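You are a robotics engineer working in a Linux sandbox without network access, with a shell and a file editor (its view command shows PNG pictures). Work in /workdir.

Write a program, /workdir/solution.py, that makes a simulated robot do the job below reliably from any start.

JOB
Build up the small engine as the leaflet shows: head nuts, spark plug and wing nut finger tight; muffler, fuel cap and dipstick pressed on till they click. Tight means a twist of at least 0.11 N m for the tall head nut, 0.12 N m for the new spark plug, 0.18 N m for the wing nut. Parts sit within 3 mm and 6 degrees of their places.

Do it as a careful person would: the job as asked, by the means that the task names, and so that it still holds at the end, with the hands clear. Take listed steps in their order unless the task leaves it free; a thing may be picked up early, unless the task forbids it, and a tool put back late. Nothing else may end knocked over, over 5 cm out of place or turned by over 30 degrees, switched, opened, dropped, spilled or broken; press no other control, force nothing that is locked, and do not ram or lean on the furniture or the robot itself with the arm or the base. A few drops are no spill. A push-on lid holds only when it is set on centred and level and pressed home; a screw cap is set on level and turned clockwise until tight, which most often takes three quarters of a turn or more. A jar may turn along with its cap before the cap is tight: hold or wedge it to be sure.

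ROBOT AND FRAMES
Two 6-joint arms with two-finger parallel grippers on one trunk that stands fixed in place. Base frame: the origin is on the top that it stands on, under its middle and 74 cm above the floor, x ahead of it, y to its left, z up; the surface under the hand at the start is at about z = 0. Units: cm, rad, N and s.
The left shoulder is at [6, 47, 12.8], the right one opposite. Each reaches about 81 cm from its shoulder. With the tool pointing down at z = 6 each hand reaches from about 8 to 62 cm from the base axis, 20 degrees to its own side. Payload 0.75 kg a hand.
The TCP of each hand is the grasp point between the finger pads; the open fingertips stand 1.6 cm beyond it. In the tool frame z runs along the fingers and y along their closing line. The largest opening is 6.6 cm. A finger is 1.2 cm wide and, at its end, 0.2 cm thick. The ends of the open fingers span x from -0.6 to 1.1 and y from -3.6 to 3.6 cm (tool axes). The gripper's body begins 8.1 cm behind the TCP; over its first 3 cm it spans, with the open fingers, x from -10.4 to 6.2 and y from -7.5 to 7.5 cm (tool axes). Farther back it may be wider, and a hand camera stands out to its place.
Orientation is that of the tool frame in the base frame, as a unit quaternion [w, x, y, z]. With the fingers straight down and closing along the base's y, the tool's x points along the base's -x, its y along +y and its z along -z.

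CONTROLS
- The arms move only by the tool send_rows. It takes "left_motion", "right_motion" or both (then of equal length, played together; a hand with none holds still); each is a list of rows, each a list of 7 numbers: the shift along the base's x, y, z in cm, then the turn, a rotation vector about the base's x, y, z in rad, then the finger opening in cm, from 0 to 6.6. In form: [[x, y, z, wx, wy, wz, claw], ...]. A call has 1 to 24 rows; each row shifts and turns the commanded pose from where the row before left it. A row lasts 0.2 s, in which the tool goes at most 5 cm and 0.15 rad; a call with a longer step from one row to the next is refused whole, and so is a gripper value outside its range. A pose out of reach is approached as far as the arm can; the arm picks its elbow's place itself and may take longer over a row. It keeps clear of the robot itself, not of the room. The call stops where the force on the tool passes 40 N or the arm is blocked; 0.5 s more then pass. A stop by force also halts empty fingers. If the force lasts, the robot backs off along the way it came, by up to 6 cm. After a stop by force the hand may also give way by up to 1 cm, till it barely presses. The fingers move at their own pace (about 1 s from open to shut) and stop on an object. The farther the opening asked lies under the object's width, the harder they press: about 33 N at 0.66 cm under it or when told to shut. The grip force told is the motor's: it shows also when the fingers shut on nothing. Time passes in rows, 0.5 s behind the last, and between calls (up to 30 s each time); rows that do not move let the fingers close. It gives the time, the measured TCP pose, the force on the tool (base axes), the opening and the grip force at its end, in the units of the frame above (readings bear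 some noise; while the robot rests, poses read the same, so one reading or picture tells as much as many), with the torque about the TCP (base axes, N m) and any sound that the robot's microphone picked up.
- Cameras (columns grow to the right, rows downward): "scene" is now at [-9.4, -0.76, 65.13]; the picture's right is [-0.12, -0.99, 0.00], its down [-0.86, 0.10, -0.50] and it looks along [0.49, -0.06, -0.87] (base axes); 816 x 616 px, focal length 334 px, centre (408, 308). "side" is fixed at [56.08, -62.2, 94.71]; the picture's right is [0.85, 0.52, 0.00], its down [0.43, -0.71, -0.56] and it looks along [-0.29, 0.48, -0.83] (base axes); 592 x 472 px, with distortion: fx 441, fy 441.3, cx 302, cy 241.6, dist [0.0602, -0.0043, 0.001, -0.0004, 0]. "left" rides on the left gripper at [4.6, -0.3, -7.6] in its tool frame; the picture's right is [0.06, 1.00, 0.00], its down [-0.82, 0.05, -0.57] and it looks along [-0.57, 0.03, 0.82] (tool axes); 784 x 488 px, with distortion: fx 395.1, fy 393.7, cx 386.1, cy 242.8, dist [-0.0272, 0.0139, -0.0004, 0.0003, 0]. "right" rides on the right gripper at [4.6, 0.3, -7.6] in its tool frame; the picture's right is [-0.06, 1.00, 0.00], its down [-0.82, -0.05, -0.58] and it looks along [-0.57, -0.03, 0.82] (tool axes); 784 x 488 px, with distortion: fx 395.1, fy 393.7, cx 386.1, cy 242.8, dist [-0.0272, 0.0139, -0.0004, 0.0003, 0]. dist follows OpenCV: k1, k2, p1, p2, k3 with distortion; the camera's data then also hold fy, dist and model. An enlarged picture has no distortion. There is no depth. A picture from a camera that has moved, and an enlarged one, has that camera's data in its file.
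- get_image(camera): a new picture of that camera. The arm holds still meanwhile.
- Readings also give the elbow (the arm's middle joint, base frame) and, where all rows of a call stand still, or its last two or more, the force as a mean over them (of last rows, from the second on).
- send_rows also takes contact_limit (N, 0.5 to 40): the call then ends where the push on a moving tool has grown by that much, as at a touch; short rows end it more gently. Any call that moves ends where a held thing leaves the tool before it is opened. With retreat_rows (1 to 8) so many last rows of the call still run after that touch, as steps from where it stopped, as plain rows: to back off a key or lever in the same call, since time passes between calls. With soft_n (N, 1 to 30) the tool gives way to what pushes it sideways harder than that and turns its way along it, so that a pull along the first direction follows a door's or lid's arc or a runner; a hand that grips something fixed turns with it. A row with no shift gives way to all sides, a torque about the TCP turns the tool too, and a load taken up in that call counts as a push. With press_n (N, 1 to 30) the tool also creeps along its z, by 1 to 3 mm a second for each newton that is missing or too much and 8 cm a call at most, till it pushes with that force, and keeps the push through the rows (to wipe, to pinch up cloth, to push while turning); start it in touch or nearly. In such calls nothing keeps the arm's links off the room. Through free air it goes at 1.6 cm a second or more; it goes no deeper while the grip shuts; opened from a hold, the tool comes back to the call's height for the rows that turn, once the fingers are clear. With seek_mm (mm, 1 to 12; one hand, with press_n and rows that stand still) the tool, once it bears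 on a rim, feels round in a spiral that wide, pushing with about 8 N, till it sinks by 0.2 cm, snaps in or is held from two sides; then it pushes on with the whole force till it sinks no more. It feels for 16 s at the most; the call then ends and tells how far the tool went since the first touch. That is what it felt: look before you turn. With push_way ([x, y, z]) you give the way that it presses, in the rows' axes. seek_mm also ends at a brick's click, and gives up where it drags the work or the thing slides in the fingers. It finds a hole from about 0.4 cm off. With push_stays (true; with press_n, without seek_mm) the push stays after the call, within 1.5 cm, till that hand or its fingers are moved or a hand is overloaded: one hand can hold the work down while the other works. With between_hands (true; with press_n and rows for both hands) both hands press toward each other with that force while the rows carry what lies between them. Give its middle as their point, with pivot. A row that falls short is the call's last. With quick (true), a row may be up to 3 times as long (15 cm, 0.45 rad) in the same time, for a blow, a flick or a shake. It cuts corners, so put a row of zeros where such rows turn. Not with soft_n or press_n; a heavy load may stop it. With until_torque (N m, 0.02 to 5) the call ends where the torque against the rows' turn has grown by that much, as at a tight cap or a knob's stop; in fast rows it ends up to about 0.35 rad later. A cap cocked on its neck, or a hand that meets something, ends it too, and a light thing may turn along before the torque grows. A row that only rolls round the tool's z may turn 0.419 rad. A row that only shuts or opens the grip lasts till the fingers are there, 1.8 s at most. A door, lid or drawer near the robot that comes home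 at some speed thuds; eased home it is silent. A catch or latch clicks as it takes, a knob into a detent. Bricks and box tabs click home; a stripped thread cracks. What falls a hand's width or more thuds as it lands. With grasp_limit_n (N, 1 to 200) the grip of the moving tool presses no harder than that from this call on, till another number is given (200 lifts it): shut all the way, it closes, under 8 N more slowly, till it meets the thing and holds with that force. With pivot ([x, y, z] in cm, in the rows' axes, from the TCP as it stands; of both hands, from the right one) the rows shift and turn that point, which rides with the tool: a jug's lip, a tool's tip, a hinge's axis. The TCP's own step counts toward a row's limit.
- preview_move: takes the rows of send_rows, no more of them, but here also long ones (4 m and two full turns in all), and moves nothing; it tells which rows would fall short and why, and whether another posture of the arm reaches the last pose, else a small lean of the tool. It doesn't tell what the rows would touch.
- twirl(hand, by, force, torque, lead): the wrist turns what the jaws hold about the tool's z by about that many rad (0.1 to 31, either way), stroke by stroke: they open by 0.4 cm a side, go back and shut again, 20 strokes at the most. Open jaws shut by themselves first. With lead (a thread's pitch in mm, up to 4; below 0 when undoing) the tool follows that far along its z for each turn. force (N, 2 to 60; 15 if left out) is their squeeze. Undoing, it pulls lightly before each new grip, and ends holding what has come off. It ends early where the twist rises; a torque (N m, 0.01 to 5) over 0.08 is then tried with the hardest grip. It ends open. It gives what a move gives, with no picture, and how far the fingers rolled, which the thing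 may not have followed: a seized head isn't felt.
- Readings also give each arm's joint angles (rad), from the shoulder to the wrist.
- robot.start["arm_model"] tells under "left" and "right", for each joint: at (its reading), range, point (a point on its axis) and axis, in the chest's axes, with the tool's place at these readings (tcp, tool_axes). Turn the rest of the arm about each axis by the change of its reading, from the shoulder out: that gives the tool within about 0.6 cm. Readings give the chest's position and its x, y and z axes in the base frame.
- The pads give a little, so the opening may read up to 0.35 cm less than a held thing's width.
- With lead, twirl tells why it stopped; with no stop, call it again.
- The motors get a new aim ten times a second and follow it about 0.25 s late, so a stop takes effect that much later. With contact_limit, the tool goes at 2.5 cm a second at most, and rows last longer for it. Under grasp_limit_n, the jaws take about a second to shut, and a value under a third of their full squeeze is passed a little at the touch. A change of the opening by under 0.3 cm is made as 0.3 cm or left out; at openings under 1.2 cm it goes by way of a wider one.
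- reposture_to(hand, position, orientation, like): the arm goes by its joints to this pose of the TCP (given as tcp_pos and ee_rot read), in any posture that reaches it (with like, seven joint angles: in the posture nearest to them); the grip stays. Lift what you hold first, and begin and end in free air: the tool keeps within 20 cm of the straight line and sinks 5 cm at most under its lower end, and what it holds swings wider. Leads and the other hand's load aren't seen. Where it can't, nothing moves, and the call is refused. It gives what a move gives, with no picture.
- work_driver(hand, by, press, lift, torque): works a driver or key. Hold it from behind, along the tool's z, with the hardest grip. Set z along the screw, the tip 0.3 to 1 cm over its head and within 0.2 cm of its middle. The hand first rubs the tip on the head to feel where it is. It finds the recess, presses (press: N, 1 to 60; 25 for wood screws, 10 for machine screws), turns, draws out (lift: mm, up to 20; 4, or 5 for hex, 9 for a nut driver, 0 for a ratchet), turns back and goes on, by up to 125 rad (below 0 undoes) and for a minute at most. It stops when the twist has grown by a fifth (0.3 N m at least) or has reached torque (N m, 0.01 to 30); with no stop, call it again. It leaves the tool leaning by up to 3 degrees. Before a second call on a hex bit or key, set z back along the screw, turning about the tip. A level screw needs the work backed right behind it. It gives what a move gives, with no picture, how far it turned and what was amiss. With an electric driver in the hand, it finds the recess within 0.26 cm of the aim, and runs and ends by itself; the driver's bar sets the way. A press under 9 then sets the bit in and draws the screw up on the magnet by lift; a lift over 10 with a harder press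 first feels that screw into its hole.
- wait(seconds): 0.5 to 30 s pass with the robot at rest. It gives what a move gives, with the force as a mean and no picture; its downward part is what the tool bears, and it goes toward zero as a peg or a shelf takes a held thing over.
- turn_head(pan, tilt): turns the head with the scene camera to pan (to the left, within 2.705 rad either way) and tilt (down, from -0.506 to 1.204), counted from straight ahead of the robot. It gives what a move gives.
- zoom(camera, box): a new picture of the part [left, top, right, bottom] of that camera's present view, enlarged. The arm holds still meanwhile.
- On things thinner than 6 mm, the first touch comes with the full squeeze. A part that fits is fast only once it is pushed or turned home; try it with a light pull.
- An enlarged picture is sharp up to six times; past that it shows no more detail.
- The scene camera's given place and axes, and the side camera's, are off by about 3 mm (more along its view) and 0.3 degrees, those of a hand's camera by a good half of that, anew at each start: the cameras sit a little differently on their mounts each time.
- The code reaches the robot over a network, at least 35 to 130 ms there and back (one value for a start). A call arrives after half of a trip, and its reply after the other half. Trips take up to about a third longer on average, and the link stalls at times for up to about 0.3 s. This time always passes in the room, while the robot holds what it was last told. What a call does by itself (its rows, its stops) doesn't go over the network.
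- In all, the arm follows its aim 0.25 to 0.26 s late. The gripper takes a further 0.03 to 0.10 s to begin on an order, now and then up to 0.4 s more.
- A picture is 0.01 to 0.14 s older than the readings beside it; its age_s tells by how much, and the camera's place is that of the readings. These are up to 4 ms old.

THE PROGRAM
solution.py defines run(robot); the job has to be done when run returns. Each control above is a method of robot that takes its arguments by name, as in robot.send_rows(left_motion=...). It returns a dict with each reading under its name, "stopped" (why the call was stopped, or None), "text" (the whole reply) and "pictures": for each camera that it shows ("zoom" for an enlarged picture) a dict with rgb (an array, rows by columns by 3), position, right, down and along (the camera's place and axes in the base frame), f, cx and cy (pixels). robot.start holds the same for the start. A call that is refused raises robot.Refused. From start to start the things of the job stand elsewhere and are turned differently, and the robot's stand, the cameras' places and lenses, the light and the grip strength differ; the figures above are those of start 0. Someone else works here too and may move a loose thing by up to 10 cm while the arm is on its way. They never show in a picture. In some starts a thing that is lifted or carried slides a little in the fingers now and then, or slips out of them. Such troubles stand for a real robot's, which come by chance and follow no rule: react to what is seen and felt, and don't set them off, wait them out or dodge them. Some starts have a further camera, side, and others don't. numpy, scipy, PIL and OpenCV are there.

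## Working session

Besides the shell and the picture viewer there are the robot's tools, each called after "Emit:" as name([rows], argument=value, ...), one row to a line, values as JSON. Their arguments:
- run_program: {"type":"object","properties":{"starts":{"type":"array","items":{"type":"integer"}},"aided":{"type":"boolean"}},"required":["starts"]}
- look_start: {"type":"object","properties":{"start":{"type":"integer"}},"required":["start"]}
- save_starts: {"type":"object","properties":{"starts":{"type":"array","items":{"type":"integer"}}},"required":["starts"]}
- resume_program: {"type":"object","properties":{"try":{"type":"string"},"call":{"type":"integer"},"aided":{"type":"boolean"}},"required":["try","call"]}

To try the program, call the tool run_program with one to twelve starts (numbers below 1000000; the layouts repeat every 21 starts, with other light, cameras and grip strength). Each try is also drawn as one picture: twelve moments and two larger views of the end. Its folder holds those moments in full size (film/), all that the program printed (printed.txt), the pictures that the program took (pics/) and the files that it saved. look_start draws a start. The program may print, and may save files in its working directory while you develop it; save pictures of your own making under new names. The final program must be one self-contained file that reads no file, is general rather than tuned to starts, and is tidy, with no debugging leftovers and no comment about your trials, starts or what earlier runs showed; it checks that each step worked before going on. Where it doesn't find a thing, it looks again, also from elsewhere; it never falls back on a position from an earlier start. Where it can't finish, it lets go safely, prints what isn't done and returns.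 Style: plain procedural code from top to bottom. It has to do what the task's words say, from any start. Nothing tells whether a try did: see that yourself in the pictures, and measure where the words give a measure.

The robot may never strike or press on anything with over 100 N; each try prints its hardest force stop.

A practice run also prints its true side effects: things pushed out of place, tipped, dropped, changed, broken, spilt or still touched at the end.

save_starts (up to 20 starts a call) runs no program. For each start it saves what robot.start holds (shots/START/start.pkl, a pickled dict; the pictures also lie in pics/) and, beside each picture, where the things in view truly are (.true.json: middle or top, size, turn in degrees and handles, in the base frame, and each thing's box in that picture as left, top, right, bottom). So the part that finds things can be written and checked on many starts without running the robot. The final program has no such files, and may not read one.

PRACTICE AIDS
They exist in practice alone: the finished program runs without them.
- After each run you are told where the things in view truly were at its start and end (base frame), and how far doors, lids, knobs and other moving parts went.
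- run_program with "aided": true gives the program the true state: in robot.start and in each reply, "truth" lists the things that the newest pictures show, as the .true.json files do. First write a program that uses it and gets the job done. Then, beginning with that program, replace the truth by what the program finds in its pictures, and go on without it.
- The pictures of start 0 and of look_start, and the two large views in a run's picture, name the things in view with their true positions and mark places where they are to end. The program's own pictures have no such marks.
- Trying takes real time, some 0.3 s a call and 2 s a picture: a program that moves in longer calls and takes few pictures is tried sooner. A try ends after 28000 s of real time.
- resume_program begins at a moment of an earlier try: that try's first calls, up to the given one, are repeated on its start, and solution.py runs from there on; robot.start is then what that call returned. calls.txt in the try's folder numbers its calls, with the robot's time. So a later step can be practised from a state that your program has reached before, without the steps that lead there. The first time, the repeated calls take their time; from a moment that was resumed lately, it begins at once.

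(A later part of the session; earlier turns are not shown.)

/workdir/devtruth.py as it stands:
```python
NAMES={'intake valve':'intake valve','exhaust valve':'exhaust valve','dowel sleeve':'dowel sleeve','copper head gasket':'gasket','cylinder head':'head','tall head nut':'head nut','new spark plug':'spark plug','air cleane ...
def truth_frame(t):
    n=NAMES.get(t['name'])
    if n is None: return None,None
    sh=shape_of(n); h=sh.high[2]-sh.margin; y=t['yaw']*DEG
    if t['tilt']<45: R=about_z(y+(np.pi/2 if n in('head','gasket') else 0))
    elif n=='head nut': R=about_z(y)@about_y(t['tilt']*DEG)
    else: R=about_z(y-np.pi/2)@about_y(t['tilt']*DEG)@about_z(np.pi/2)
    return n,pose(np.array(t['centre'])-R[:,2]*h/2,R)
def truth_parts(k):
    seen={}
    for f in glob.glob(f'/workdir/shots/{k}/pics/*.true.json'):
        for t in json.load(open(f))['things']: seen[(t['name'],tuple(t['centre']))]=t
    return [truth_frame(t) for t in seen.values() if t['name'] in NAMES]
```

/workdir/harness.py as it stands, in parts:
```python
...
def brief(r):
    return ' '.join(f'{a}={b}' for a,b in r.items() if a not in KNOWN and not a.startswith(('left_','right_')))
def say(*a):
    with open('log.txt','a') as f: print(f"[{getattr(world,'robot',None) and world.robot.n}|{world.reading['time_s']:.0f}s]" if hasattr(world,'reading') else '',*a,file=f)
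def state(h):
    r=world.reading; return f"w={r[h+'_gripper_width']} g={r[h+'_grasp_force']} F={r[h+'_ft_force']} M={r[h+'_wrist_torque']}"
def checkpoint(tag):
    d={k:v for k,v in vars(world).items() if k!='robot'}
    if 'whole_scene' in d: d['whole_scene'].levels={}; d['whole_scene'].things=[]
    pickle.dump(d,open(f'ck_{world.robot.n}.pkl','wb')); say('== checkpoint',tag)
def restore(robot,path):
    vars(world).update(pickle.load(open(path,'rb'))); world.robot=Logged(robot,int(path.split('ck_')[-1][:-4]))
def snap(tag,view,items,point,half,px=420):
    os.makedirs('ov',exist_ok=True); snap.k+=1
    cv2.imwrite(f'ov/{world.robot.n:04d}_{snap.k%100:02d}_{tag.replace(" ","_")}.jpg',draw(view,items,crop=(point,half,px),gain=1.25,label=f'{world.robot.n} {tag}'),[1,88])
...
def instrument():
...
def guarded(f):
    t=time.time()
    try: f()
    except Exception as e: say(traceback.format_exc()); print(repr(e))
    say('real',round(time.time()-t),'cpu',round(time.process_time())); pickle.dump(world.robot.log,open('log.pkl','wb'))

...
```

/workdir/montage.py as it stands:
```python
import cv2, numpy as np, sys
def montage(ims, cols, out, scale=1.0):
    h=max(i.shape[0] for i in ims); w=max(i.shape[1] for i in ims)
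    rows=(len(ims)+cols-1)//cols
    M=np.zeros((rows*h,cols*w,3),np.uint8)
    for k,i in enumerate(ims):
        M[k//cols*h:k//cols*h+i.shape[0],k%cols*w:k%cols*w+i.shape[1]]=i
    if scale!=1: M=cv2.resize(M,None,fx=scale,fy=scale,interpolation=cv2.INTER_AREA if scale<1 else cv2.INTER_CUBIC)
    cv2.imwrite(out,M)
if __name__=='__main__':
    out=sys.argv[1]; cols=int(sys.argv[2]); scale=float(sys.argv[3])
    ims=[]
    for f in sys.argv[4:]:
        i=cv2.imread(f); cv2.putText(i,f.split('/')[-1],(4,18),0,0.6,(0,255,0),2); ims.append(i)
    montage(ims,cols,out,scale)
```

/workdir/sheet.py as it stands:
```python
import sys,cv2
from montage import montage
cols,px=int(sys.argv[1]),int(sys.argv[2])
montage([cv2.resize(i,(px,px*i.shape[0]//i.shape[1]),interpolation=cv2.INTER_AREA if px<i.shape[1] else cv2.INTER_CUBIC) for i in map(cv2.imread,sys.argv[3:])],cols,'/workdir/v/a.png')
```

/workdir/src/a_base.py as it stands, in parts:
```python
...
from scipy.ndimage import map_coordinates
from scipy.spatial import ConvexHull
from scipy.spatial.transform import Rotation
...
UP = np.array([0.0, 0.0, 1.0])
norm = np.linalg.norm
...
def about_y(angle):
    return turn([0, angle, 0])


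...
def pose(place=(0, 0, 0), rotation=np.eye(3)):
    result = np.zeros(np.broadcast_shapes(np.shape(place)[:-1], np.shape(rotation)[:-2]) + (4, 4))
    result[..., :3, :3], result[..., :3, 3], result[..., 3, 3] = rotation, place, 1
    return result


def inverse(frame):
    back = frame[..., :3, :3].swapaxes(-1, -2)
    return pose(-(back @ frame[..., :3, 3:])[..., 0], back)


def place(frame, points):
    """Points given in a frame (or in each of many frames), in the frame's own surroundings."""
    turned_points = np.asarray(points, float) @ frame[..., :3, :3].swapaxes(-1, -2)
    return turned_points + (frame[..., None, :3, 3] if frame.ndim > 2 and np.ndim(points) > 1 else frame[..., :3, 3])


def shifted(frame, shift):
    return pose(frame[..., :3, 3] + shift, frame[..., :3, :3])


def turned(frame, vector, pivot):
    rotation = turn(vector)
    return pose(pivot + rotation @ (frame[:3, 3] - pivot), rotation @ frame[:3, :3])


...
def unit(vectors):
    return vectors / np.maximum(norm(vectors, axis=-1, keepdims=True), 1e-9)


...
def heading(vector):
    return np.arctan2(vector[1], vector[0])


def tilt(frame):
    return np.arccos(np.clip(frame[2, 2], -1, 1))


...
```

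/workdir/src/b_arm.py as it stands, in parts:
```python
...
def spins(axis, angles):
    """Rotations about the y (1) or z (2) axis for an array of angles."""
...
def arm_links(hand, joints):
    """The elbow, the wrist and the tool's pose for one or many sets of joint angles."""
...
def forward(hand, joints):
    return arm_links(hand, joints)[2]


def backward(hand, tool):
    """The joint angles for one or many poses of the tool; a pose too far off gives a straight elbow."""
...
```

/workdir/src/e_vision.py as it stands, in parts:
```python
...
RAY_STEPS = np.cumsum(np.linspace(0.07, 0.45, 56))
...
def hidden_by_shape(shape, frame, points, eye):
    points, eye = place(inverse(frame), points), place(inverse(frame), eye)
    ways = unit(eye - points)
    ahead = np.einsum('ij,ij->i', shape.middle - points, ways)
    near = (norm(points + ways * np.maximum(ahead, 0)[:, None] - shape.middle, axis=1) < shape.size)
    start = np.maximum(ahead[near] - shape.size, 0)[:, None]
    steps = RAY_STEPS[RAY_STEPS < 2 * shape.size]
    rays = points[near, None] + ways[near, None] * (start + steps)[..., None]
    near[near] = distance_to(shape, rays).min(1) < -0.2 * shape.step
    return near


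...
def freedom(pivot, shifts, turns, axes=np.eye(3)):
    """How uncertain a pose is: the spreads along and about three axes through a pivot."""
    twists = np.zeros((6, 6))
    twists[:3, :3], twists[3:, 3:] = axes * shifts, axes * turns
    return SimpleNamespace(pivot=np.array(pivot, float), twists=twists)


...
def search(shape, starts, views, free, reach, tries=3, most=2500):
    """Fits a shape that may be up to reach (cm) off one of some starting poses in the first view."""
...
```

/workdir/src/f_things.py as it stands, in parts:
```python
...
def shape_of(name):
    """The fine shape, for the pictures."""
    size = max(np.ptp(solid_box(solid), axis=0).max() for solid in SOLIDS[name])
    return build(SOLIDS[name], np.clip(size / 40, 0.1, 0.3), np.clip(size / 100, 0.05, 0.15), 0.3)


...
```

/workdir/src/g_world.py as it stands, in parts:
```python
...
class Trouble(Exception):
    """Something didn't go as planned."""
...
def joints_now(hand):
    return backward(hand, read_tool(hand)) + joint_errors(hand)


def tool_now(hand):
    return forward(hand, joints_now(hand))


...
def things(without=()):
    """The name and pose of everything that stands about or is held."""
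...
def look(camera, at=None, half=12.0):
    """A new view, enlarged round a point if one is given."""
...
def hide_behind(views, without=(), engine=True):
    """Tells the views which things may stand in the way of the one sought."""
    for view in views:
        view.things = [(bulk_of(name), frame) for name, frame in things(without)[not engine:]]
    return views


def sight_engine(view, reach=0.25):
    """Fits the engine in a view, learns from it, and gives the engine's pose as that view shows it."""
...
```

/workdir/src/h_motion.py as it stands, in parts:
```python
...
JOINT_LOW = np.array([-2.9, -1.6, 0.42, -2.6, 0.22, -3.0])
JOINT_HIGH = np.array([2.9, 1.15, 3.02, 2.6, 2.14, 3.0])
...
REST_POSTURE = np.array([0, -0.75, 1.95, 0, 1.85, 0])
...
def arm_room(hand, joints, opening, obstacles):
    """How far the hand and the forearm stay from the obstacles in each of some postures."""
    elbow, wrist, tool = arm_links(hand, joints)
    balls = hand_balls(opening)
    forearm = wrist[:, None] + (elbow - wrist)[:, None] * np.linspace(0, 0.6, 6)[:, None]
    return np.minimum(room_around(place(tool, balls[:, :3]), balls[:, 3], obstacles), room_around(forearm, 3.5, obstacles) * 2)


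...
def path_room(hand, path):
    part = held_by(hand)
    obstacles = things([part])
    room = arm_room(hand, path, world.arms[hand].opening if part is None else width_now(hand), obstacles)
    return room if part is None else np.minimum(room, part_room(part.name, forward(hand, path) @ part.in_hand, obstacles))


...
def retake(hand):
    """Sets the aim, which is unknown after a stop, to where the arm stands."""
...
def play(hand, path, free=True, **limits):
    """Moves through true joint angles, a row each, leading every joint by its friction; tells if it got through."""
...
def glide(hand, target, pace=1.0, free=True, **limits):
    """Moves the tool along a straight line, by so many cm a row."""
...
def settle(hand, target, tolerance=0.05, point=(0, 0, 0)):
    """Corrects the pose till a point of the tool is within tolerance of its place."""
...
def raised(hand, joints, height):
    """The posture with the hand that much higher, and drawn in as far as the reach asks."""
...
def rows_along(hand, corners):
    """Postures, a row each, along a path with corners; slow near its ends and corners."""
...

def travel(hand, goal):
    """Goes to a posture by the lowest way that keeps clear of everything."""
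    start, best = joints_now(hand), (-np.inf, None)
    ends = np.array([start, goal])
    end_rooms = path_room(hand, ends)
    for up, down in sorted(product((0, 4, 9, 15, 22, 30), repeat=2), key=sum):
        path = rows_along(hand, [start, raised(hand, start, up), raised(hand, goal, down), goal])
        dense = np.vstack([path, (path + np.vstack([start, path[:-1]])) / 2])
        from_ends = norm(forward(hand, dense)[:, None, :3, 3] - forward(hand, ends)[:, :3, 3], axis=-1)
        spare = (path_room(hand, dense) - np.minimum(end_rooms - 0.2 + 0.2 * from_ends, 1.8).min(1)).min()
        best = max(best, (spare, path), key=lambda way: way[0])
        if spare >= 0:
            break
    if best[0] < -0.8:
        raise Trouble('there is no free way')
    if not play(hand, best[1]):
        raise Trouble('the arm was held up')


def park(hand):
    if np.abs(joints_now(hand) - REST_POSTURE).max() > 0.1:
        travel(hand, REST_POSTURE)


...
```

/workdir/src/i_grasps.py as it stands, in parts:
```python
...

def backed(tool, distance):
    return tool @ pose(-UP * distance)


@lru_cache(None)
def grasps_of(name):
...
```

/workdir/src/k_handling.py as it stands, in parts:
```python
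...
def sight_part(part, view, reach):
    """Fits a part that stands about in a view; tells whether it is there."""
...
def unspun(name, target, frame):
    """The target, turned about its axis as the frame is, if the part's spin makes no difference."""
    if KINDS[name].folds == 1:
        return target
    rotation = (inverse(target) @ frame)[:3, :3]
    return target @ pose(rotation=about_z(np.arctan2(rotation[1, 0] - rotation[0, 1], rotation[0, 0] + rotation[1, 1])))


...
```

View /workdir/v/a.png

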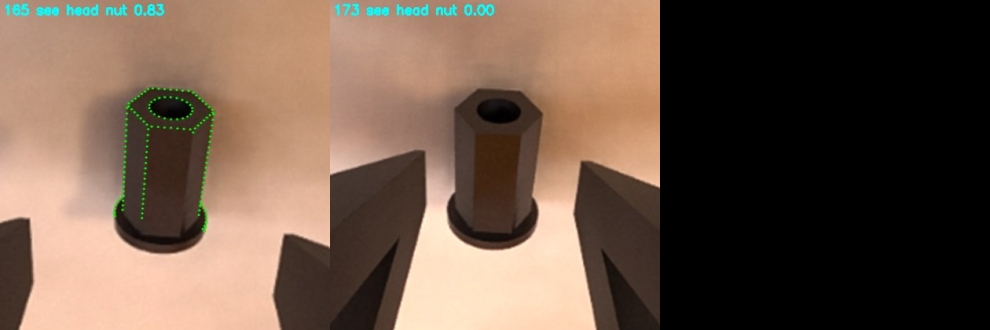

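```bash
cd /workdir; python3 - <<'E'
s=open('src/e_vision.py').read()
s=s.replace("""    steps = RAY_STEPS[RAY_STEPS < 2 * shape.size]
    rays = points[near, None] + ways[near, None] * (start + steps)[..., None]
""","""    steps = np.minimum(start + RAY_STEPS[RAY_STEPS < 2 * shape.size], norm(eye - points[near], axis=1)[:, None])
    rays = points[near, None] + ways[near, None] * steps[..., None]
""")
open('src/e_vision.py','w').write(s)
E
```

```text
(no output)
```

Emit:
resume_program(try="010_start6", call=163)

```text
start 6: the program ran to its end; ended at 279 s after 42 calls; force stops 0; side effects: none; picture: runs/014_start6/film.png
truly, at the start (base frame, cm): intake valve middle [34.3, -23.5, 0.7], turned -171.0 degrees; exhaust valve middle [42.2, -7.1, 0.7], turned -113.0 degrees; dowel sleeve middle [12.1, 4.5, 0.7], turned 107.0 degrees; dowel sleeve middle [15.3, 22.7, 0.7], turned -72.0 degrees; copper head gasket middle [40.6, 30.6, 1.3], turned -71.0 degrees; cylinder head middle [23.9, 27.5, 1.5], turned -75.0 degrees; air cleaner pan middle [51.2, 0.2, 0.7], turned 20.0 degrees; pleated element middle [15.9, -15.8, 1.8], turned 127.0 degrees; air cleaner lid middle [24.4, -38.9, 0.6], turned 0.0 degrees; tank strainer middle [9.2, 30.8, 1.6], turned 27.0 degrees; tall head nut middle [45.8, 8.5, 0.9], turned -170.0 degrees; tall head nut middle [11.3, 14.0, 0.9], turned 95.0 degrees; tall head nut middle [30.1, -17.6, 0.9], turned -116.0 degrees; tall head nut middle [41.1, -0.5, 0.9], turned -160.0 degrees; new spark plug middle [40.9, -29.5, 6.4], turned -88.0 degrees; wing nut middle [24.9, -18.4, 0.8], turned -117.0 degrees
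truly, at the end (base frame, cm): intake valve middle [34.3, -23.5, 0.7], turned -171.0 degrees; exhaust valve middle [42.2, -7.1, 0.7], turned -113.0 degrees; copper head gasket middle [27.0, 2.4, 16.1], turned -90.0 degrees; cylinder head middle [27.0, 2.4, 17.7], turned -90.0 degrees; air cleaner pan middle [51.2, 0.2, 0.7], turned 20.0 degrees; pleated element middle [15.9, -15.8, 1.8], turned 127.0 degrees; air cleaner lid middle [24.4, -38.9, 0.6], turned 0.0 degrees; tank strainer middle [9.2, 30.8, 1.6], turned 27.0 degrees; tall head nut middle [24.0, 6.5, 20.3], turned -171.0 degrees; tall head nut middle [11.3, 14.0, 0.9], turned 95.0 degrees; tall head nut middle [30.1, -17.6, 0.9], turned -116.0 degrees; tall head nut middle [41.1, -0.5, 0.9], turned -160.0 degrees; new spark plug middle [40.9, -29.5, 6.4], turned -88.0 degrees; wing nut middle [24.9, -18.4, 0.8], turned -117.0 degrees; muffler middle [23.8, 38.4, 2.1], turned 15.0 degrees; fuel cap middle [45.9, 18.1, 1.0], turned 51.0 degrees
```

```bash
cd /workdir; W=220 ./lg 014_start6 170; python3 sheet.py 4 300 runs/014_start6/ov/*
```

```text
[174|243s] part head nut 0.86 n 208 off [0.01 0. -0.04] [0.2 -0.2 0.1]
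[179|248s] fingers (0,) w=1.62 g=28.8 F=[4.2, -4.8, 1.1] M=[-0.07, -0.08, 0.06]
[181|250s] held head nut 0.90 (0.78) n 127 off [0.02 0.04 -0.03] [2.3 0.8 -0.9] w=1.62 g=28.9 F=[-0.6, 0.0, -7.7] M=[-0.09, -0.11, 0.0]
[184|261s] held head nut 0.77 (0.32) n 130 off [0.07 -0.11 0.02] [0.3 0.4 0.2] w=1.62 g=29.7 F=[0.2, -3.7, 2.7] M=[-0.05, 0.03, 0.21]
[188|264s] held head nut 0.72 (0.72) n 135 off [0.01 -0. 0.] [0. 0. -0.] w=1.62 g=28.5 F=[0.4, 6.9, -3.6] M=[-0.13, 0.22, -0.08]
[196|270s] == checkpoint hover
[197|270s] . send_rows {} left joints allow a turn about the tool's z of=[1.92, -4.014]
[197|272s] over seat [-0.04 -0.04 1.] w=1.62 g=28.5 F=[-1.6, -0.7, 3.3] M=[0.15, 0.05, 0.18]
[198|272s] . send_rows {} left joints allow a turn about the tool's z of=[1.92, -4.014]
[198|273s] over seat [0. 0.04 0.75] w=1.6 g=28.8 F=[-0.2, -1.5, 3.4] M=[0.07, 0.31, -0.21]
[199|273s] . send_rows {} left joints allow a turn about the tool's z of=[1.92, -4.014]
[199|274s] over seat [0.02 0.03 0.74] w=1.6 g=29.0 F=[-0.9, -1.3, 7.3] M=[0.22, 0.02, -0.06]
[200|274s] . send_rows {} left joints allow a turn about the tool's z of=[1.92, -4.014]
[200|276s] over seat [0.04 0.02 0.74] w=1.6 g=28.9 F=[-2.2, 0.3, 9.5] M=[0.26, -0.03, 0.13]
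[201|276s] held head nut 0.73 (0.50) n 130 off [-0. 0.02 -0.01] [5.6 -1.4 -1.4] w=1.6 g=28.9 F=[-2.2, 0.3, 9.5] M=[0.26, -0.03, 0.13]
[201|276s] over seat [-0.01 0. 0.73] w=1.6 g=28.9 F=[-2.2, 0.3, 9.5] M=[0.26, -0.03, 0.13]
[202|276s] . send_rows {} left joints allow a turn about the tool's z of=[1.92, -4.014]
[202|277s] fingers (2.7,) w=2.7 g=0.1 F=[0.0, -1.0, 4.0] M=[0.11, -0.15, 0.03]
[203|277s] . send_rows {} left joints allow a turn about the tool's z of=[1.92, -4.014]
[205|279s] truth []
[205|279s] == checkpoint on
[205|279s] real 67 cpu 4
```

View /workdir/v/a.png

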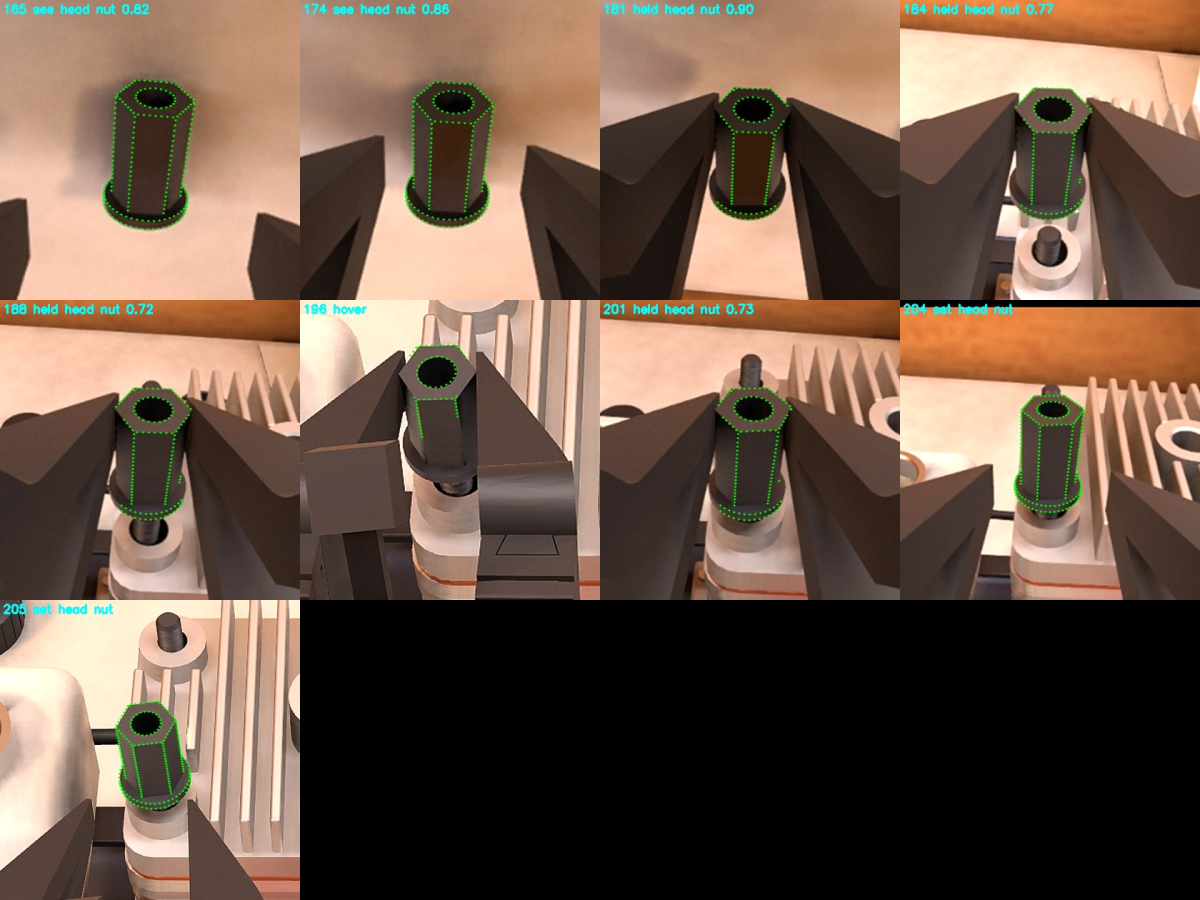

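```bash
cd /workdir; cat > solution.py <<'E'
import sys; sys.path.insert(0,'/workdir')
exec(open('/workdir/dev.py').read())
def run(robot):
    instrument()
    def job():
        restore(robot,'/workdir/runs/014_start6/ck_205.pkl')
        p=[p for p in world.parts if p.name=='head nut' and p.frame[2,3]>10][0]; h='left'
        seat=world.engine@KINDS['head nut'].seats[0]
        p.frame=unspun(p.name,shifted(seat,UP*.72),p.frame)
        tools=p.frame@SPINS[::4]@pose(UP*2.7,about_y(np.pi)); q=backward(h,tools); T=tools[np.abs(q[:,5]).argmin()]
        world.arms[h].opening=2.6
        travel(h,backward(h,backed(T,3.5))); sight_engine(look(h)); sight_part(p,look(h),.3); settle(h,backed(T,2.2),.06,UP*1.6); glide(h,T,.6); settle(h,T,.05,UP*1)
        checkpoint('ready'); world.robot.verbose=True
        for k in range(4):
            r=ask('twirl',hand=h,by=12.0,force=15,torque=.14,lead=1.25); say(r['text'][:100],r['text'][-500:])
            say('tool',place(inverse(seat)@tool_now(h),UP),tilt(tool_now(h))/DEG,joints_now(h),state(h))
            v=look(h); p.frame=unspun(p.name,shifted(seat,UP*(tool_now(h)[2,3]-2.7-seat[2,3])),p.frame)
            hide_behind([v],[p]); R=search(shape_of(p.name),list(p.frame@pose(rotation=spins(2,np.arange(6)*10*DEG))),[v],freedom(p.frame[:3,3],[.05,.05,.4],[.01,.01,.2]),.8)
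            say('nut',place(inverse(seat),R.frame[:3,3]),R.score); snap('tw',v,[(shape_of(p.name),R.frame)],seat[:3,3]+UP*1.5,3)
            checkpoint('tw')
    guarded(job)
E
```

```text
(no output)
```

Emit:
resume_program(try="014_start6", call=205)

```text
start 6: the program ran to its end; ended at 279 s after 0 calls; force stops 0; side effects: none; picture: runs/015_start6/film.png
truly, at the start (base frame, cm): intake valve middle [34.3, -23.5, 0.7], turned -171.0 degrees; exhaust valve middle [42.2, -7.1, 0.7], turned -113.0 degrees; dowel sleeve middle [12.1, 4.5, 0.7], turned 107.0 degrees; dowel sleeve middle [15.3, 22.7, 0.7], turned -72.0 degrees; copper head gasket middle [40.6, 30.6, 1.3], turned -71.0 degrees; cylinder head middle [23.9, 27.5, 1.5], turned -75.0 degrees; air cleaner pan middle [51.2, 0.2, 0.7], turned 20.0 degrees; pleated element middle [15.9, -15.8, 1.8], turned 127.0 degrees; air cleaner lid middle [24.4, -38.9, 0.6], turned 0.0 degrees; tank strainer middle [9.2, 30.8, 1.6], turned 27.0 degrees; tall head nut middle [45.8, 8.5, 0.9], turned -170.0 degrees; tall head nut middle [11.3, 14.0, 0.9], turned 95.0 degrees; tall head nut middle [30.1, -17.6, 0.9], turned -116.0 degrees; tall head nut middle [41.1, -0.5, 0.9], turned -160.0 degrees; new spark plug middle [40.9, -29.5, 6.4], turned -88.0 degrees; wing nut middle [24.9, -18.4, 0.8], turned -117.0 degrees
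truly, at the end (base frame, cm): intake valve middle [34.3, -23.5, 0.7], turned -171.0 degrees; exhaust valve middle [42.2, -7.1, 0.7], turned -113.0 degrees; dowel sleeve middle [24.0, 6.5, 16.0], turned -105.0 degrees; copper head gasket middle [27.0, 2.4, 16.1], turned -90.0 degrees; cylinder head middle [27.0, 2.4, 17.7], turned -90.0 degrees; air cleaner pan middle [51.2, 0.2, 0.7], turned 20.0 degrees; pleated element middle [15.9, -15.8, 1.8], turned 127.0 degrees; air cleaner lid middle [24.4, -38.9, 0.6], turned 0.0 degrees; tank strainer middle [9.2, 30.8, 1.6], turned 27.0 degrees; tall head nut middle [24.0, 6.5, 20.3], turned -171.0 degrees; tall head nut middle [11.3, 14.0, 0.9], turned 95.0 degrees; tall head nut middle [30.1, -17.6, 0.9], turned -116.0 degrees; tall head nut middle [41.1, -0.5, 0.9], turned -160.0 degrees; new spark plug middle [40.9, -29.5, 6.4], turned -88.0 degrees; wing nut middle [24.9, -18.4, 0.8], turned -117.0 degrees; muffler middle [23.8, 38.4, 2.1], turned 15.0 degrees
Trouble('there is no free way')
```

```bash
cd /workdir; ./lg 015_start6 0 | tail; cat > t_tr.py <<'E'
exec(open('/workdir/dev.py').read())
vars(world).update(pickle.load(open('/workdir/runs/014_start6/ck_205.pkl','rb')))
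p=[p for p in world.parts if p.name=='head nut' and p.frame[2,3]>10][0]; h='left'
seat=world.engine@KINDS['head nut'].seats[0]
p.frame=unspun(p.name,shifted(seat,UP*.72),p.frame)
tools=p.frame@SPINS[::4]@pose(UP*2.7,about_y(np.pi)); q=backward(h,tools); T=tools[np.abs(q[:,5]).argmin()]
world.arms[h].opening=2.6
start=joints_now(h); goal=backward(h,backed(T,3.5)); print(start,goal,path_room(h,np.array([start,goal])))
for up,down in((4,4),(15,15)):
    path=rows_along(h,[start,raised(h,start,up),raised(h,goal,down),goal]); print(path_room(h,path)); 
    for o in things(): 
        r=arm_room(h,path,2.6,[o]).min()
        if r<1.8: print(o[0],r)
E
python3 t_tr.py
```

```text
[205|279s] Traceback (most recent call last):
<run_path>.Trouble: there is no free way

[205|279s] real 1 cpu 1
[-1.71  0.27  1.76  1.27  1.56  1.1 ] [-1.15  0.31  1.07 -0.    1.76  0.28] [0.7  1.84]
[ 0.66  0.67  0.7   0.35 -0.72 -1.25 -0.81  0.29  1.18  1.47  1.45  1.48  1.54  1.63  1.75  1.93  2.08  2.24  2.57  2.99  3.    3.    3.    3.    3.    2.66  1.84]
engine -1.2465379861065524
stand -1.2465379861065524
rack -1.2465379861065524
intake valve -1.2465379861065524
exhaust valve -1.2465379861065524
dowel sleeve -1.2465379861065524
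dowel sleeve -1.2465379861065524
gasket -1.2465379861065524
head -1.2465379861065524
pan -1.2465379861065524
element -1.2465379861065524
lid -1.2465379861065524
strainer -1.2465379861065524
head nut -1.2465379861065524
head nut -1.2465379861065524
head nut -1.2465379861065524
head nut -1.2465379861065524
spark plug -1.2465379861065524
wing nut -1.2465379861065524
[ 0.41 -0.16 -0.42 -0.12  0.45  0.7   0.67  0.29  0.24  0.63  1.37  2.34  3.    3.    3.    3.    3.    3.    3.    3.    3.    3.    3.    3.    3.    3.    3.    3.
  3.    3.    3.    3.    3.    2.91  1.84]
engine -0.4165004058354862
stand -0.4165004058354862
rack -0.4165004058354862
intake valve -0.4165004058354862
exhaust valve -0.4165004058354862
dowel sleeve -0.4165004058354862
dowel sleeve -0.4165004058354862
gasket -0.4165004058354862
head -0.4165004058354862
pan -0.4165004058354862
element -0.4165004058354862
lid -0.4165004058354862
strainer -0.4165004058354862
head nut -0.4165004058354862
head nut -0.4165004058354862
head nut -0.4165004058354862
head nut -0.4165004058354862
spark plug -0.4165004058354862
wing nut -0.4165004058354862
```

```bash
cd /workdir; python3 - <<'E'
s=open('src/h_motion.py').read()
a=s.index('def travel(hand, goal):'); b=s.index('def park(hand):')
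s=s[:a]+'''def stops_near(hand, joints):
    """Postures by which the hand may leave a tight place."""
    back = np.clip(backward(hand, backed(forward(hand, joints), 4)), JOINT_LOW, JOINT_HIGH)
    lifted = [raised(hand, base, height) for base in (joints, back) for height in (4, 9, 16, 26)]
    return [back] + lifted + [base + swing * np.eye(6)[0] for base in lifted[1:3] for swing in (-0.25, 0.25)]


def free_way(hand, start, goal):
    """The corners of the shortest way that keeps clear of everything."""
    stops = np.array([start, goal, REST_POSTURE, *stops_near(hand, start), *stops_near(hand, goal)])
    places, end_rooms = forward(hand, stops)[:, :3, 3], path_room(hand, stops[:2])
    lengths = 2 + np.maximum(norm(places - places[:, None], axis=-1) / 3.6, norm(stops - stops[:, None], axis=-1) / 0.115)
    spares = {}
    while True:
        before, route = dijkstra(lengths, indices=1, return_predecessors=True)[1], [0]
        while route[-1] != 1:
            route.append(before[route[-1]])
        legs = [tuple(sorted(leg)) for leg in zip(route, route[1:])]
        if all(leg in spares for leg in legs):
            break
        for a, b in set(legs) - set(spares):
            path = np.linspace(stops[a], stops[b], int(2.5 * lengths[a, b]))
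            from_ends = norm(forward(hand, path)[:, None, :3, 3] - places[:2], axis=-1)
            spares[a, b] = (path_room(hand, path) - np.minimum(end_rooms - 0.2 + 0.2 * from_ends, 1.8).min(1)).min()
            lengths[a, b] = lengths[b, a] = lengths[a, b] - 150 * min(spares[a, b], 0)
    if min(spares[leg] for leg in legs) < -0.8:
        raise Trouble('there is no free way')
    return stops[route]


def travel(hand, goal):
    if not play(hand, rows_along(hand, free_way(hand, joints_now(hand), goal))):
        raise Trouble('the arm was held up')


'''+s[b:]
open('src/h_motion.py','w').write(s)
s=open('src/i_grasps.py').read()
s=s.replace('''def backed(tool, distance):
    return tool @ pose(-UP * distance)


''','')
open('src/i_grasps.py','w').write(s)
s=open('src/a_base.py').read()
s=s.replace('''def turned(frame''','''def backed(tool, distance):
    return tool @ pose(-UP * distance)


def turned(frame''').replace("from scipy.spatial import ConvexHull","from scipy.sparse.csgraph import dijkstra\nfrom scipy.spatial import ConvexHull")
open('src/a_base.py','w').write(s)
E
cat >> t_tr.py <<'E'
t=time.time(); print(free_way(h,start,goal),time.time()-t)
E
python3 t_tr.py | tail -6
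```

```text
head nut -0.4165004058354862
head nut -0.4165004058354862
head nut -0.4165004058354862
head nut -0.4165004058354862
spark plug -0.4165004058354862
wing nut -0.4165004058354862Traceback (most recent call last):
  File "/workdir/t_tr.py", line 14, in <module>
    t=time.time(); print(free_way(h,start,goal),time.time()-t)
                         ~~~~~~~~^^^^^^^^^^^^^^
  File "/workdir/src/h_motion.py", line 199, in free_way
    raise Trouble('there is no free way')
Trouble: there is no free way
```

Emit:
resume_program(try="014_start6", call=205)

```text
start 6: the program ran to its end; ended at 279 s after 0 calls; force stops 0; side effects: none; picture: runs/016_start6/film.png
truly, at the start (base frame, cm): intake valve middle [34.3, -23.5, 0.7], turned -171.0 degrees; exhaust valve middle [42.2, -7.1, 0.7], turned -113.0 degrees; dowel sleeve middle [12.1, 4.5, 0.7], turned 107.0 degrees; dowel sleeve middle [15.3, 22.7, 0.7], turned -72.0 degrees; copper head gasket middle [40.6, 30.6, 1.3], turned -71.0 degrees; cylinder head middle [23.9, 27.5, 1.5], turned -75.0 degrees; air cleaner pan middle [51.2, 0.2, 0.7], turned 20.0 degrees; pleated element middle [15.9, -15.8, 1.8], turned 127.0 degrees; air cleaner lid middle [24.4, -38.9, 0.6], turned 0.0 degrees; tank strainer middle [9.2, 30.8, 1.6], turned 27.0 degrees; tall head nut middle [45.8, 8.5, 0.9], turned -170.0 degrees; tall head nut middle [11.3, 14.0, 0.9], turned 95.0 degrees; tall head nut middle [30.1, -17.6, 0.9], turned -116.0 degrees; tall head nut middle [41.1, -0.5, 0.9], turned -160.0 degrees; new spark plug middle [40.9, -29.5, 6.4], turned -88.0 degrees; wing nut middle [24.9, -18.4, 0.8], turned -117.0 degrees
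truly, at the end (base frame, cm): intake valve middle [34.3, -23.5, 0.7], turned -171.0 degrees; exhaust valve middle [42.2, -7.1, 0.7], turned -113.0 degrees; copper head gasket middle [27.0, 2.4, 16.1], turned -90.0 degrees; cylinder head middle [27.0, 2.4, 17.7], turned -90.0 degrees; air cleaner pan middle [51.2, 0.2, 0.7], turned 20.0 degrees; pleated element middle [15.9, -15.8, 1.8], turned 127.0 degrees; air cleaner lid middle [24.4, -38.9, 0.6], turned 0.0 degrees; tank strainer middle [9.2, 30.8, 1.6], turned 27.0 degrees; tall head nut middle [24.0, 6.5, 20.3], turned -171.0 degrees; tall head nut middle [11.3, 14.0, 0.9], turned 95.0 degrees; tall head nut middle [30.1, -17.6, 0.9], turned -116.0 degrees; tall head nut middle [41.1, -0.5, 0.9], turned -160.0 degrees; new spark plug middle [40.9, -29.5, 6.4], turned -88.0 degrees; wing nut middle [24.9, -18.4, 0.8], turned -117.0 degrees; muffler middle [23.8, 38.4, 2.1], turned 15.0 degrees; fuel cap middle [45.9, 18.1, 1.0], turned 51.0 degrees
Trouble('there is no free way')
```

```bash
cd /workdir; cat > t_tr.py <<'E'
exec(open('/workdir/dev.py').read())
vars(world).update(pickle.load(open('/workdir/runs/014_start6/ck_205.pkl','rb')))
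h='left'; world.arms[h].opening=2.6
start=joints_now(h); e,w,t=arm_links(h,start); print(e,w,t[:3,3],t[:3,0])
for q in stops_near(h,start):
    e,w,t=arm_links(h,q); P=np.linspace(start,q,12)
    print(q,w,path_room(h,P).min().round(2),[(o[0],arm_room(h,P,2.6,[o]).min().round(2)) for o in things() if arm_room(h,P,2.6,[o]).min()<arm_room(h,P,2.6,[]).min()-.01],arm_room(h,P,2.6,[]).min().round(2))
E
python3 t_tr.py
```

```text
[ 4.07 33.39 40.12] [ 0.29  6.71 26.94] [19.51  6.45 21.53] [0.27 0.   0.96]
[-1.8   0.27  1.71  1.23  1.65  1.11] [-3.56  6.76 28.03] 0.29 [] 0.29
[-1.71  0.22  1.69  1.27  1.6   1.21] [ 0.29  6.71 30.94] 0.65 [] 0.65
[-1.71  0.18  1.57  1.28  1.64  1.36] [ 0.29  6.71 35.94] 0.42 [] 0.42
[-1.71  0.16  1.36  1.3   1.71  1.58] [ 0.29  6.71 42.94] -0.65 [] -0.65
[-1.71  0.25  0.89  1.37  1.8   1.96] [ 0.32  6.93 52.94] -4.27 [] -4.27
[-1.8   0.23  1.63  1.24  1.69  1.22] [-3.56  6.76 32.03] 0.27 [] 0.27
[-1.8   0.19  1.51  1.26  1.74  1.37] [-3.56  6.76 37.03] 0.12 [] 0.12
[-1.8   0.19  1.28  1.31  1.81  1.6 ] [-3.56  6.76 44.03] -0.58 [] -0.58
[-1.8   0.22  0.89  1.41  1.88  1.97] [-3.1   8.7  54.03] -2.55 [] -2.55
[-1.96  0.18  1.57  1.28  1.64  1.36] [-9.5   9.37 35.94] -2.72 [] -2.72
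[-1.46  0.18  1.57  1.28  1.64  1.36] [10.44  6.55 35.94] 0.26 [] 0.26
[-1.96  0.16  1.36  1.3   1.71  1.58] [-9.5   9.37 42.94] -2.78 [] -2.78
[-1.46  0.16  1.36  1.3   1.71  1.58] [10.44  6.55 42.94] -0.23 [] -0.23
```

```bash
cd /workdir; python3 - <<'E'
s=open('src/h_motion.py').read()
a=s.index('def stops_near('); b=s.index('def travel(')
s=s[:a]+'''def stops_near(hand, joints):
    """Postures by which the hand may leave a tight place."""
    tool = forward(hand, joints)
    inward = unit(SHOULDER[hand] - tool[:3, 3]) * [5, 5, 0]
    back, drawn = backward(hand, np.array([backed(tool, 4), shifted(tool, inward + UP * 5)])).clip(JOINT_LOW, JOINT_HIGH)
    lifted = [raised(hand, base, height) for base in (joints, back, drawn) for height in (4, 9, 16, 26)]
    return [back, drawn] + lifted + [base + swing * np.eye(6)[0] for base in lifted[1::8] for swing in (-0.25, 0.25)]


def free_way(hand, start, goal):
    """The corners of the shortest way that keeps clear of everything."""
    stops = np.array([start, goal, REST_POSTURE, *stops_near(hand, start), *stops_near(hand, goal)])
    places, end_rooms = forward(hand, stops)[:, :3, 3], path_room(hand, stops[:2])
    lengths = 2 + np.maximum(norm(places - places[:, None], axis=-1) / 3.6, norm(stops - stops[:, None], axis=-1) / 0.115)
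    safe = {}
    while True:
        before, route = dijkstra(lengths, indices=1, return_predecessors=True)[1], [0]
        while route[-1] != 1:
            route.append(before[route[-1]])
        legs = {tuple(sorted(leg)) for leg in zip(route, route[1:])}
        if legs <= set(safe):
            break
        for a, b in legs - set(safe):
            path = np.linspace(stops[a], stops[b], int(2 * lengths[a, b]))
            room, from_ends = path_room(hand, path), norm(forward(hand, path)[:, None, :3, 3] - places[:2], axis=-1)
            wanted = np.minimum(end_rooms - 0.2 + 0.2 * from_ends, 1.8).min(1)
            safe[a, b] = (room > np.minimum(wanted - 0.3, 0.5)).all()
            lengths[a, b] = lengths[b, a] = lengths[a, b] + 20 * (wanted - room).clip(0).max() + 500 * (not safe[a, b])
    if not all(safe[leg] for leg in legs):
        raise Trouble('there is no free way')
    return stops[route]


'''+s[b:]
open('src/h_motion.py','w').write(s)
E
cat > t_tr.py <<'E'
exec(open('/workdir/dev.py').read())
vars(world).update(pickle.load(open('/workdir/runs/014_start6/ck_205.pkl','rb')))
h='left'; world.arms[h].opening=2.6
start=joints_now(h); path_room(h,start[None])
for goal in ([-1.15,0.31,1.07,0,1.76,0.28],REST_POSTURE):
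    t=time.time(); W=free_way(h,start,np.array(goal)); print(W,time.time()-t,path_room(h,rows_along(h,W)))
E
python3 t_tr.py
```

```text
[[-1.71  0.27  1.76  1.27  1.56  1.1 ]
 [-1.77  0.08  1.85  1.25  1.65  1.18]
 [-1.15  0.16  1.11  0.    1.87  0.28]
 [-1.15  0.31  1.07  0.    1.76  0.28]] 0.22864866256713867 [1.45 3.   3.   3.   3.   3.   3.   2.31 1.99 2.18 2.83 3.   3.   3.   3.   3.   3.   3.   3.   3.   3.   3.   3.   3.   3.   3.   2.92 1.84]
[[-1.71  0.27  1.76  1.27  1.56  1.1 ]
 [-1.77  0.08  1.85  1.25  1.65  1.18]
 [ 0.   -0.75  1.95  0.    1.85  0.  ]] 0.07226777076721191 [1.45 3.   3.   3.   3.   3.   3.   3.   3.   3.   3.   3.   3.   3.   3.   3.   3.   3.   3.   3.   3.   3.   3.   3.   3.   3.   3.   3.   3.   3.   3.   3.   3.
 3.   3.  ]
```

Emit:
resume_program(try="014_start6", call=205)

```text
start 6: the program ran to its end; ended at 360 s after 18 calls; force stops 0; side effects: none; picture: runs/017_start6/film.png
truly, at the start (base frame, cm): intake valve middle [34.3, -23.5, 0.7], turned -171.0 degrees; exhaust valve middle [42.2, -7.1, 0.7], turned -113.0 degrees; dowel sleeve middle [12.1, 4.5, 0.7], turned 107.0 degrees; dowel sleeve middle [15.3, 22.7, 0.7], turned -72.0 degrees; copper head gasket middle [40.6, 30.6, 1.3], turned -71.0 degrees; cylinder head middle [23.9, 27.5, 1.5], turned -75.0 degrees; air cleaner pan middle [51.2, 0.2, 0.7], turned 20.0 degrees; pleated element middle [15.9, -15.8, 1.8], turned 127.0 degrees; air cleaner lid middle [24.4, -38.9, 0.6], turned 0.0 degrees; tank strainer middle [9.2, 30.8, 1.6], turned 27.0 degrees; tall head nut middle [45.8, 8.5, 0.9], turned -170.0 degrees; tall head nut middle [11.3, 14.0, 0.9], turned 95.0 degrees; tall head nut middle [30.1, -17.6, 0.9], turned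 -116.0 degrees; tall head nut middle [41.1, -0.5, 0.9], turned -160.0 degrees; new spark plug middle [40.9, -29.5, 6.4], turned -88.0 degrees; wing nut middle [24.9, -18.4, 0.8], turned -117.0 degrees
truly, at the end (base frame, cm): intake valve middle [34.3, -23.5, 0.7], turned -171.0 degrees; exhaust valve middle [42.2, -7.1, 0.7], turned -113.0 degrees; copper head gasket middle [27.0, 2.4, 16.1], turned -90.0 degrees; cylinder head middle [27.0, 2.4, 17.7], turned -90.0 degrees; air cleaner pan middle [51.2, 0.2, 0.7], turned 20.0 degrees; pleated element middle [15.9, -15.8, 1.8], turned 127.0 degrees; air cleaner lid middle [24.4, -38.9, 0.6], turned 0.0 degrees; tank strainer middle [9.2, 30.8, 1.6], turned 27.0 degrees; tall head nut middle [24.0, 6.5, 20.3], turned 66.0 degrees; tall head nut middle [11.3, 14.0, 0.9], turned 95.0 degrees; tall head nut middle [30.1, -17.6, 0.9], turned -116.0 degrees; tall head nut middle [41.1, -0.5, 0.9], turned -160.0 degrees; new spark plug middle [40.9, -29.5, 6.4], turned -88.0 degrees; wing nut middle [24.9, -18.4, 0.8], turned -117.0 degrees; muffler middle [23.8, 38.4, 2.1], turned 15.0 degrees; fuel cap middle [45.9, 18.1, 1.0], turned 51.0 degrees
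```

```bash
cd /workdir; W=700 ./lg 017_start6 205 | sed 's/left joints allow a turn about the tool.s z of/allow/'; python3 sheet.py 5 240 runs/017_start6/ov/*
```

```text
[209|287s] part head nut 0.64 n 192 off [0.02 -0.03 -0.1] [0.1 0.2 0.4]
[215|293s] == checkpoint ready
[216|293s] ! twirl stopped=the twist at the wrist rose to the torque asked for
[216|293s] . twirl {'hand': 'left', 'by': 12.0, 'force': 15, 'torque': 0.14, 'lead': 1.25} fingers rolled=0.471 strokes=2
[216|307s] time_s: 306.7
left_tcp_pos: [24.18, 7.15, 21.85]
left_ee_rot: [-0.008, 0.91, 0.415, -0.011]
left_ft_ 1, 0.998, 0.004]
right_ft_force: [0.2, 0.2, -0.4]
right_mean force: [-0.3, 0.18, -0.04]
right_wrist_torque: [0.0, 0.03, 0.0]
right_gripper_width: 6.6
right_grasp_force: 0.0
right_joint angles: [-0.003, -0.766, 0.0, 1.958, 0.009, 1.827, 0.019]
right_elbow: [-10.5, -46.91, 38.49]
chest position: [-0.0, -0.0, 12.8]
chest axes: [[1.0, 0.0, 0.0], [0.0, 1.0, 0.0], [0.0, 0.0, 1.0]]
head pan, tilt: [0.0, 0.981]
fingers rolled: 0.471
strokes: 2
stopped: the twist at the wrist rose to the torque asked for
[216|307s] tool [0.08 0.11 2.42] 179.45046267532726 [-1.15 0.3 1.21 0.01 1.64 1.18] w=2.35 g=0.1 F=[-3.0, 7.3, -3.7] M=[-0.13, -0.04, -0.11]
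[217|307s] nut [-0.01 -0.01 0.64] 0.7508794756983845
[217|307s] == checkpoint tw
[218|307s] ! twirl stopped=the force on the tool changed by as much as was asked; the commanded pose is now the measured one
[218|307s] . twirl {'hand': 'left', 'by': 12.0, 'force': 15, 'torque': 0.14, 'lead': 1.25} fingers rolled=1.676 strokes=3
[218|353s] time_s: 352.9
left_tcp_pos: [24.1, 7.22, 25.44]
left_ee_rot: [0.002, 0.877, -0.48, -0.022]
left_ft_f 0.004]
right_ft_force: [-0.5, 0.4, 0.4]
right_wrist_torque: [0.01, 0.02, 0.0]
right_gripper_width: 6.6
right_grasp_force: 0.1
right_joint angles: [-0.003, -0.766, 0.0, 1.958, 0.009, 1.827, 0.019]
right_elbow: [-10.5, -46.91, 38.49]
chest position: [-0.0, -0.0, 12.8]
chest axes: [[1.0, 0.0, 0.0], [0.0, 1.0, 0.0], [0.0, 0.0, 1.0]]
head pan, tilt: [0.0, 0.981]
stopped: the force on the tool changed by as much as was asked; the commanded pose is now the measured one
fingers rolled: 1.676
strokes: 3
[218|353s] tool [-0.03 0.19 6.] 178.7682108080649 [-1.15 0.32 1.05 0. 1.79 3.04] w=6.6 g=0.0 F=[-3.1, 7.2, -6.9] M=[-0.13, -0.08, 0.11]
[219|353s] nut [-0.03 -0.11 2.88] 0.1937371169229876
[219|353s] == checkpoint tw
[220|353s] ! twirl stopped=the jaws are shut, and hold nothing
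[220|353s] . twirl {'hand': 'left', 'by': 12.0, 'force': 15, 'torque': 0.14, 'lead': 1.25} fingers rolled=0.0 strokes=0
[220|358s] time_s: 357.7
left_tcp_pos: [24.06, 7.17, 25.64]
left_ee_rot: [0.004, 0.876, -0.481, -0.021]
left_ft ot: [0.061, 0.01, 0.998, 0.004]
right_ft_force: [0.0, -1.0, 1.1]
right_mean force: [-0.08, -0.07, -0.04]
right_wrist_torque: [0.01, 0.0, 0.01]
right_gripper_width: 6.6
right_grasp_force: 0.1
right_joint angles: [-0.003, -0.766, 0.0, 1.958, 0.009, 1.827, 0.019]
right_elbow: [-10.5, -46.91, 38.49]
chest position: [-0.0, -0.0, 12.8]
chest axes: [[1.0, 0.0, 0.0], [0.0, 1.0, 0.0], [0.0, 0.0, 1.0]]
head pan, tilt: [0.0, 0.981]
fingers rolled: 0.0
strokes: 0
stopped: the jaws are shut, and hold nothing
[220|358s] tool [-0.07 0.13 6.2] 178.98996139558008 [-1.15 0.32 1.04 -0. 1.79 3.04] w=0.0 g=4.8 F=[1.3, -1.7, 1.4] M=[0.13, -0.01, -0.06]
[221|358s] nut [0. 0.08 6.27] 0.27936971178612385
[221|358s] == checkpoint tw
[222|358s] ! twirl stopped=the jaws are shut, and hold nothing
[222|358s] . twirl {'hand': 'left', 'by': 12.0, 'force': 15, 'torque': 0.14, 'lead': 1.25} fingers rolled=0.0 strokes=0
[222|360s] time_s: 360.0
left_tcp_pos: [24.06, 7.17, 25.64]
left_ee_rot: [0.004, 0.876, -0.481, -0.02]
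left_ft_ t: [0.061, 0.01, 0.998, 0.004]
right_ft_force: [-0.7, -0.9, -0.5]
right_mean force: [-0.06, 0.18, -0.01]
right_wrist_torque: [0.0, 0.02, 0.01]
right_gripper_width: 6.6
right_grasp_force: 0.1
right_joint angles: [-0.003, -0.766, 0.0, 1.958, 0.009, 1.827, 0.019]
right_elbow: [-10.5, -46.91, 38.49]
chest position: [-0.0, -0.0, 12.8]
chest axes: [[1.0, 0.0, 0.0], [0.0, 1.0, 0.0], [0.0, 0.0, 1.0]]
head pan, tilt: [0.0, 0.981]
fingers rolled: 0.0
strokes: 0
stopped: the jaws are shut, and hold nothing
[222|360s] tool [-0.07 0.13 6.2] 179.08720972975132 [-1.15 0.32 1.04 -0. 1.79 3.04] w=0.0 g=4.1 F=[0.4, -1.1, 0.5] M=[0.13, 0.0, -0.01]
[223|360s] nut [0. 0.08 6.27] 0.34250689506804477
[223|360s] == checkpoint tw
[223|360s] real 91 cpu 2
```

View /workdir/v/a.png

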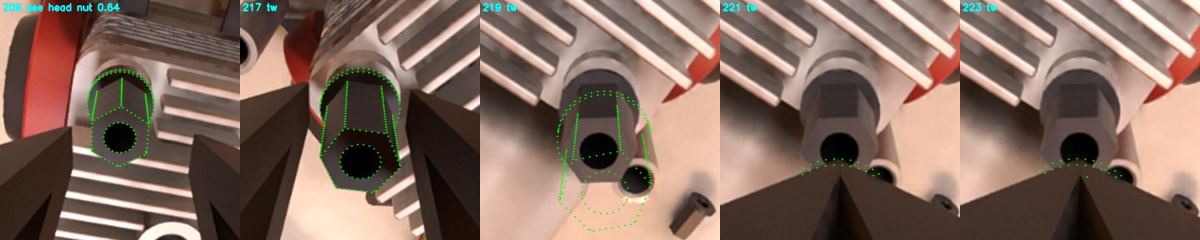

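```bash
cd /workdir; cat > solution.py <<'E'
import sys; sys.path.insert(0,'/workdir')
exec(open('/workdir/dev.py').read())
def roll(hand,angle,opening,pace=.41,**limits):
    arm=world.arms[hand]; arm.opening=opening; n=int(abs(angle)/pace)+1
    axis=forward(hand,arm.aim)[:3,2]
    r=ask('send_rows',**{hand+'_motion':[[0.]*6+[opening]]+[[0,0,0,*(axis*angle/n).tolist(),opening]]*n},**limits)
    arm.aim=arm.aim+np.eye(6)[5]*angle
    return r
def run(robot):
    instrument()
    def job():
        restore(robot,'/workdir/runs/017_start6/ck_215.pkl')
        p=[p for p in world.parts if p.name=='head nut' and p.frame[2,3]>10][0]; h='left'
        seat=world.engine@KINDS['head nut'].seats[0]
        roll(h,-np.pi*2/3-(np.pi/3 if joints_now(h)[5]>.3 else 0),2.4)
        for k in range(9):
            q0=joints_now(h)[5]
            r=roll(h,5*np.pi/3,0,until_torque=.3)
            say('stroke',round(joints_now(h)[5]-q0,3),place(inverse(seat)@tool_now(h),UP),state(h),brief(r)[-60:])
            if r['stopped']: retake(h)
            roll(h,q0-joints_now(h)[5],2.4)
            v=look(h); hide_behind([v],[p])
            R=search(shape_of(p.name),list(p.frame@pose(rotation=spins(2,np.arange(6)*10*DEG))),[v],freedom(p.frame[:3,3],[.05,.05,.4],[.01,.01,.2]),.5); p.frame=R.frame
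            say('  nut',place(inverse(seat),R.frame[:3,3]),round(heading(R.frame[:3,0])/DEG),round(R.score,2),[t['yaw'] for t in world.robot.last_truth if 'head nut' in t['name'] and t['centre'][2]>10]); snap('tw',v,[(shape_of(p.name),R.frame)],seat[:3,3]+UP*1.5,3)
            glide(h,shifted(tool_now(h),UP*(p.frame[2,3]+2.7-tool_now(h)[2,3])))
            checkpoint('tw')
    guarded(job)
E
```

```text
(no output)
```

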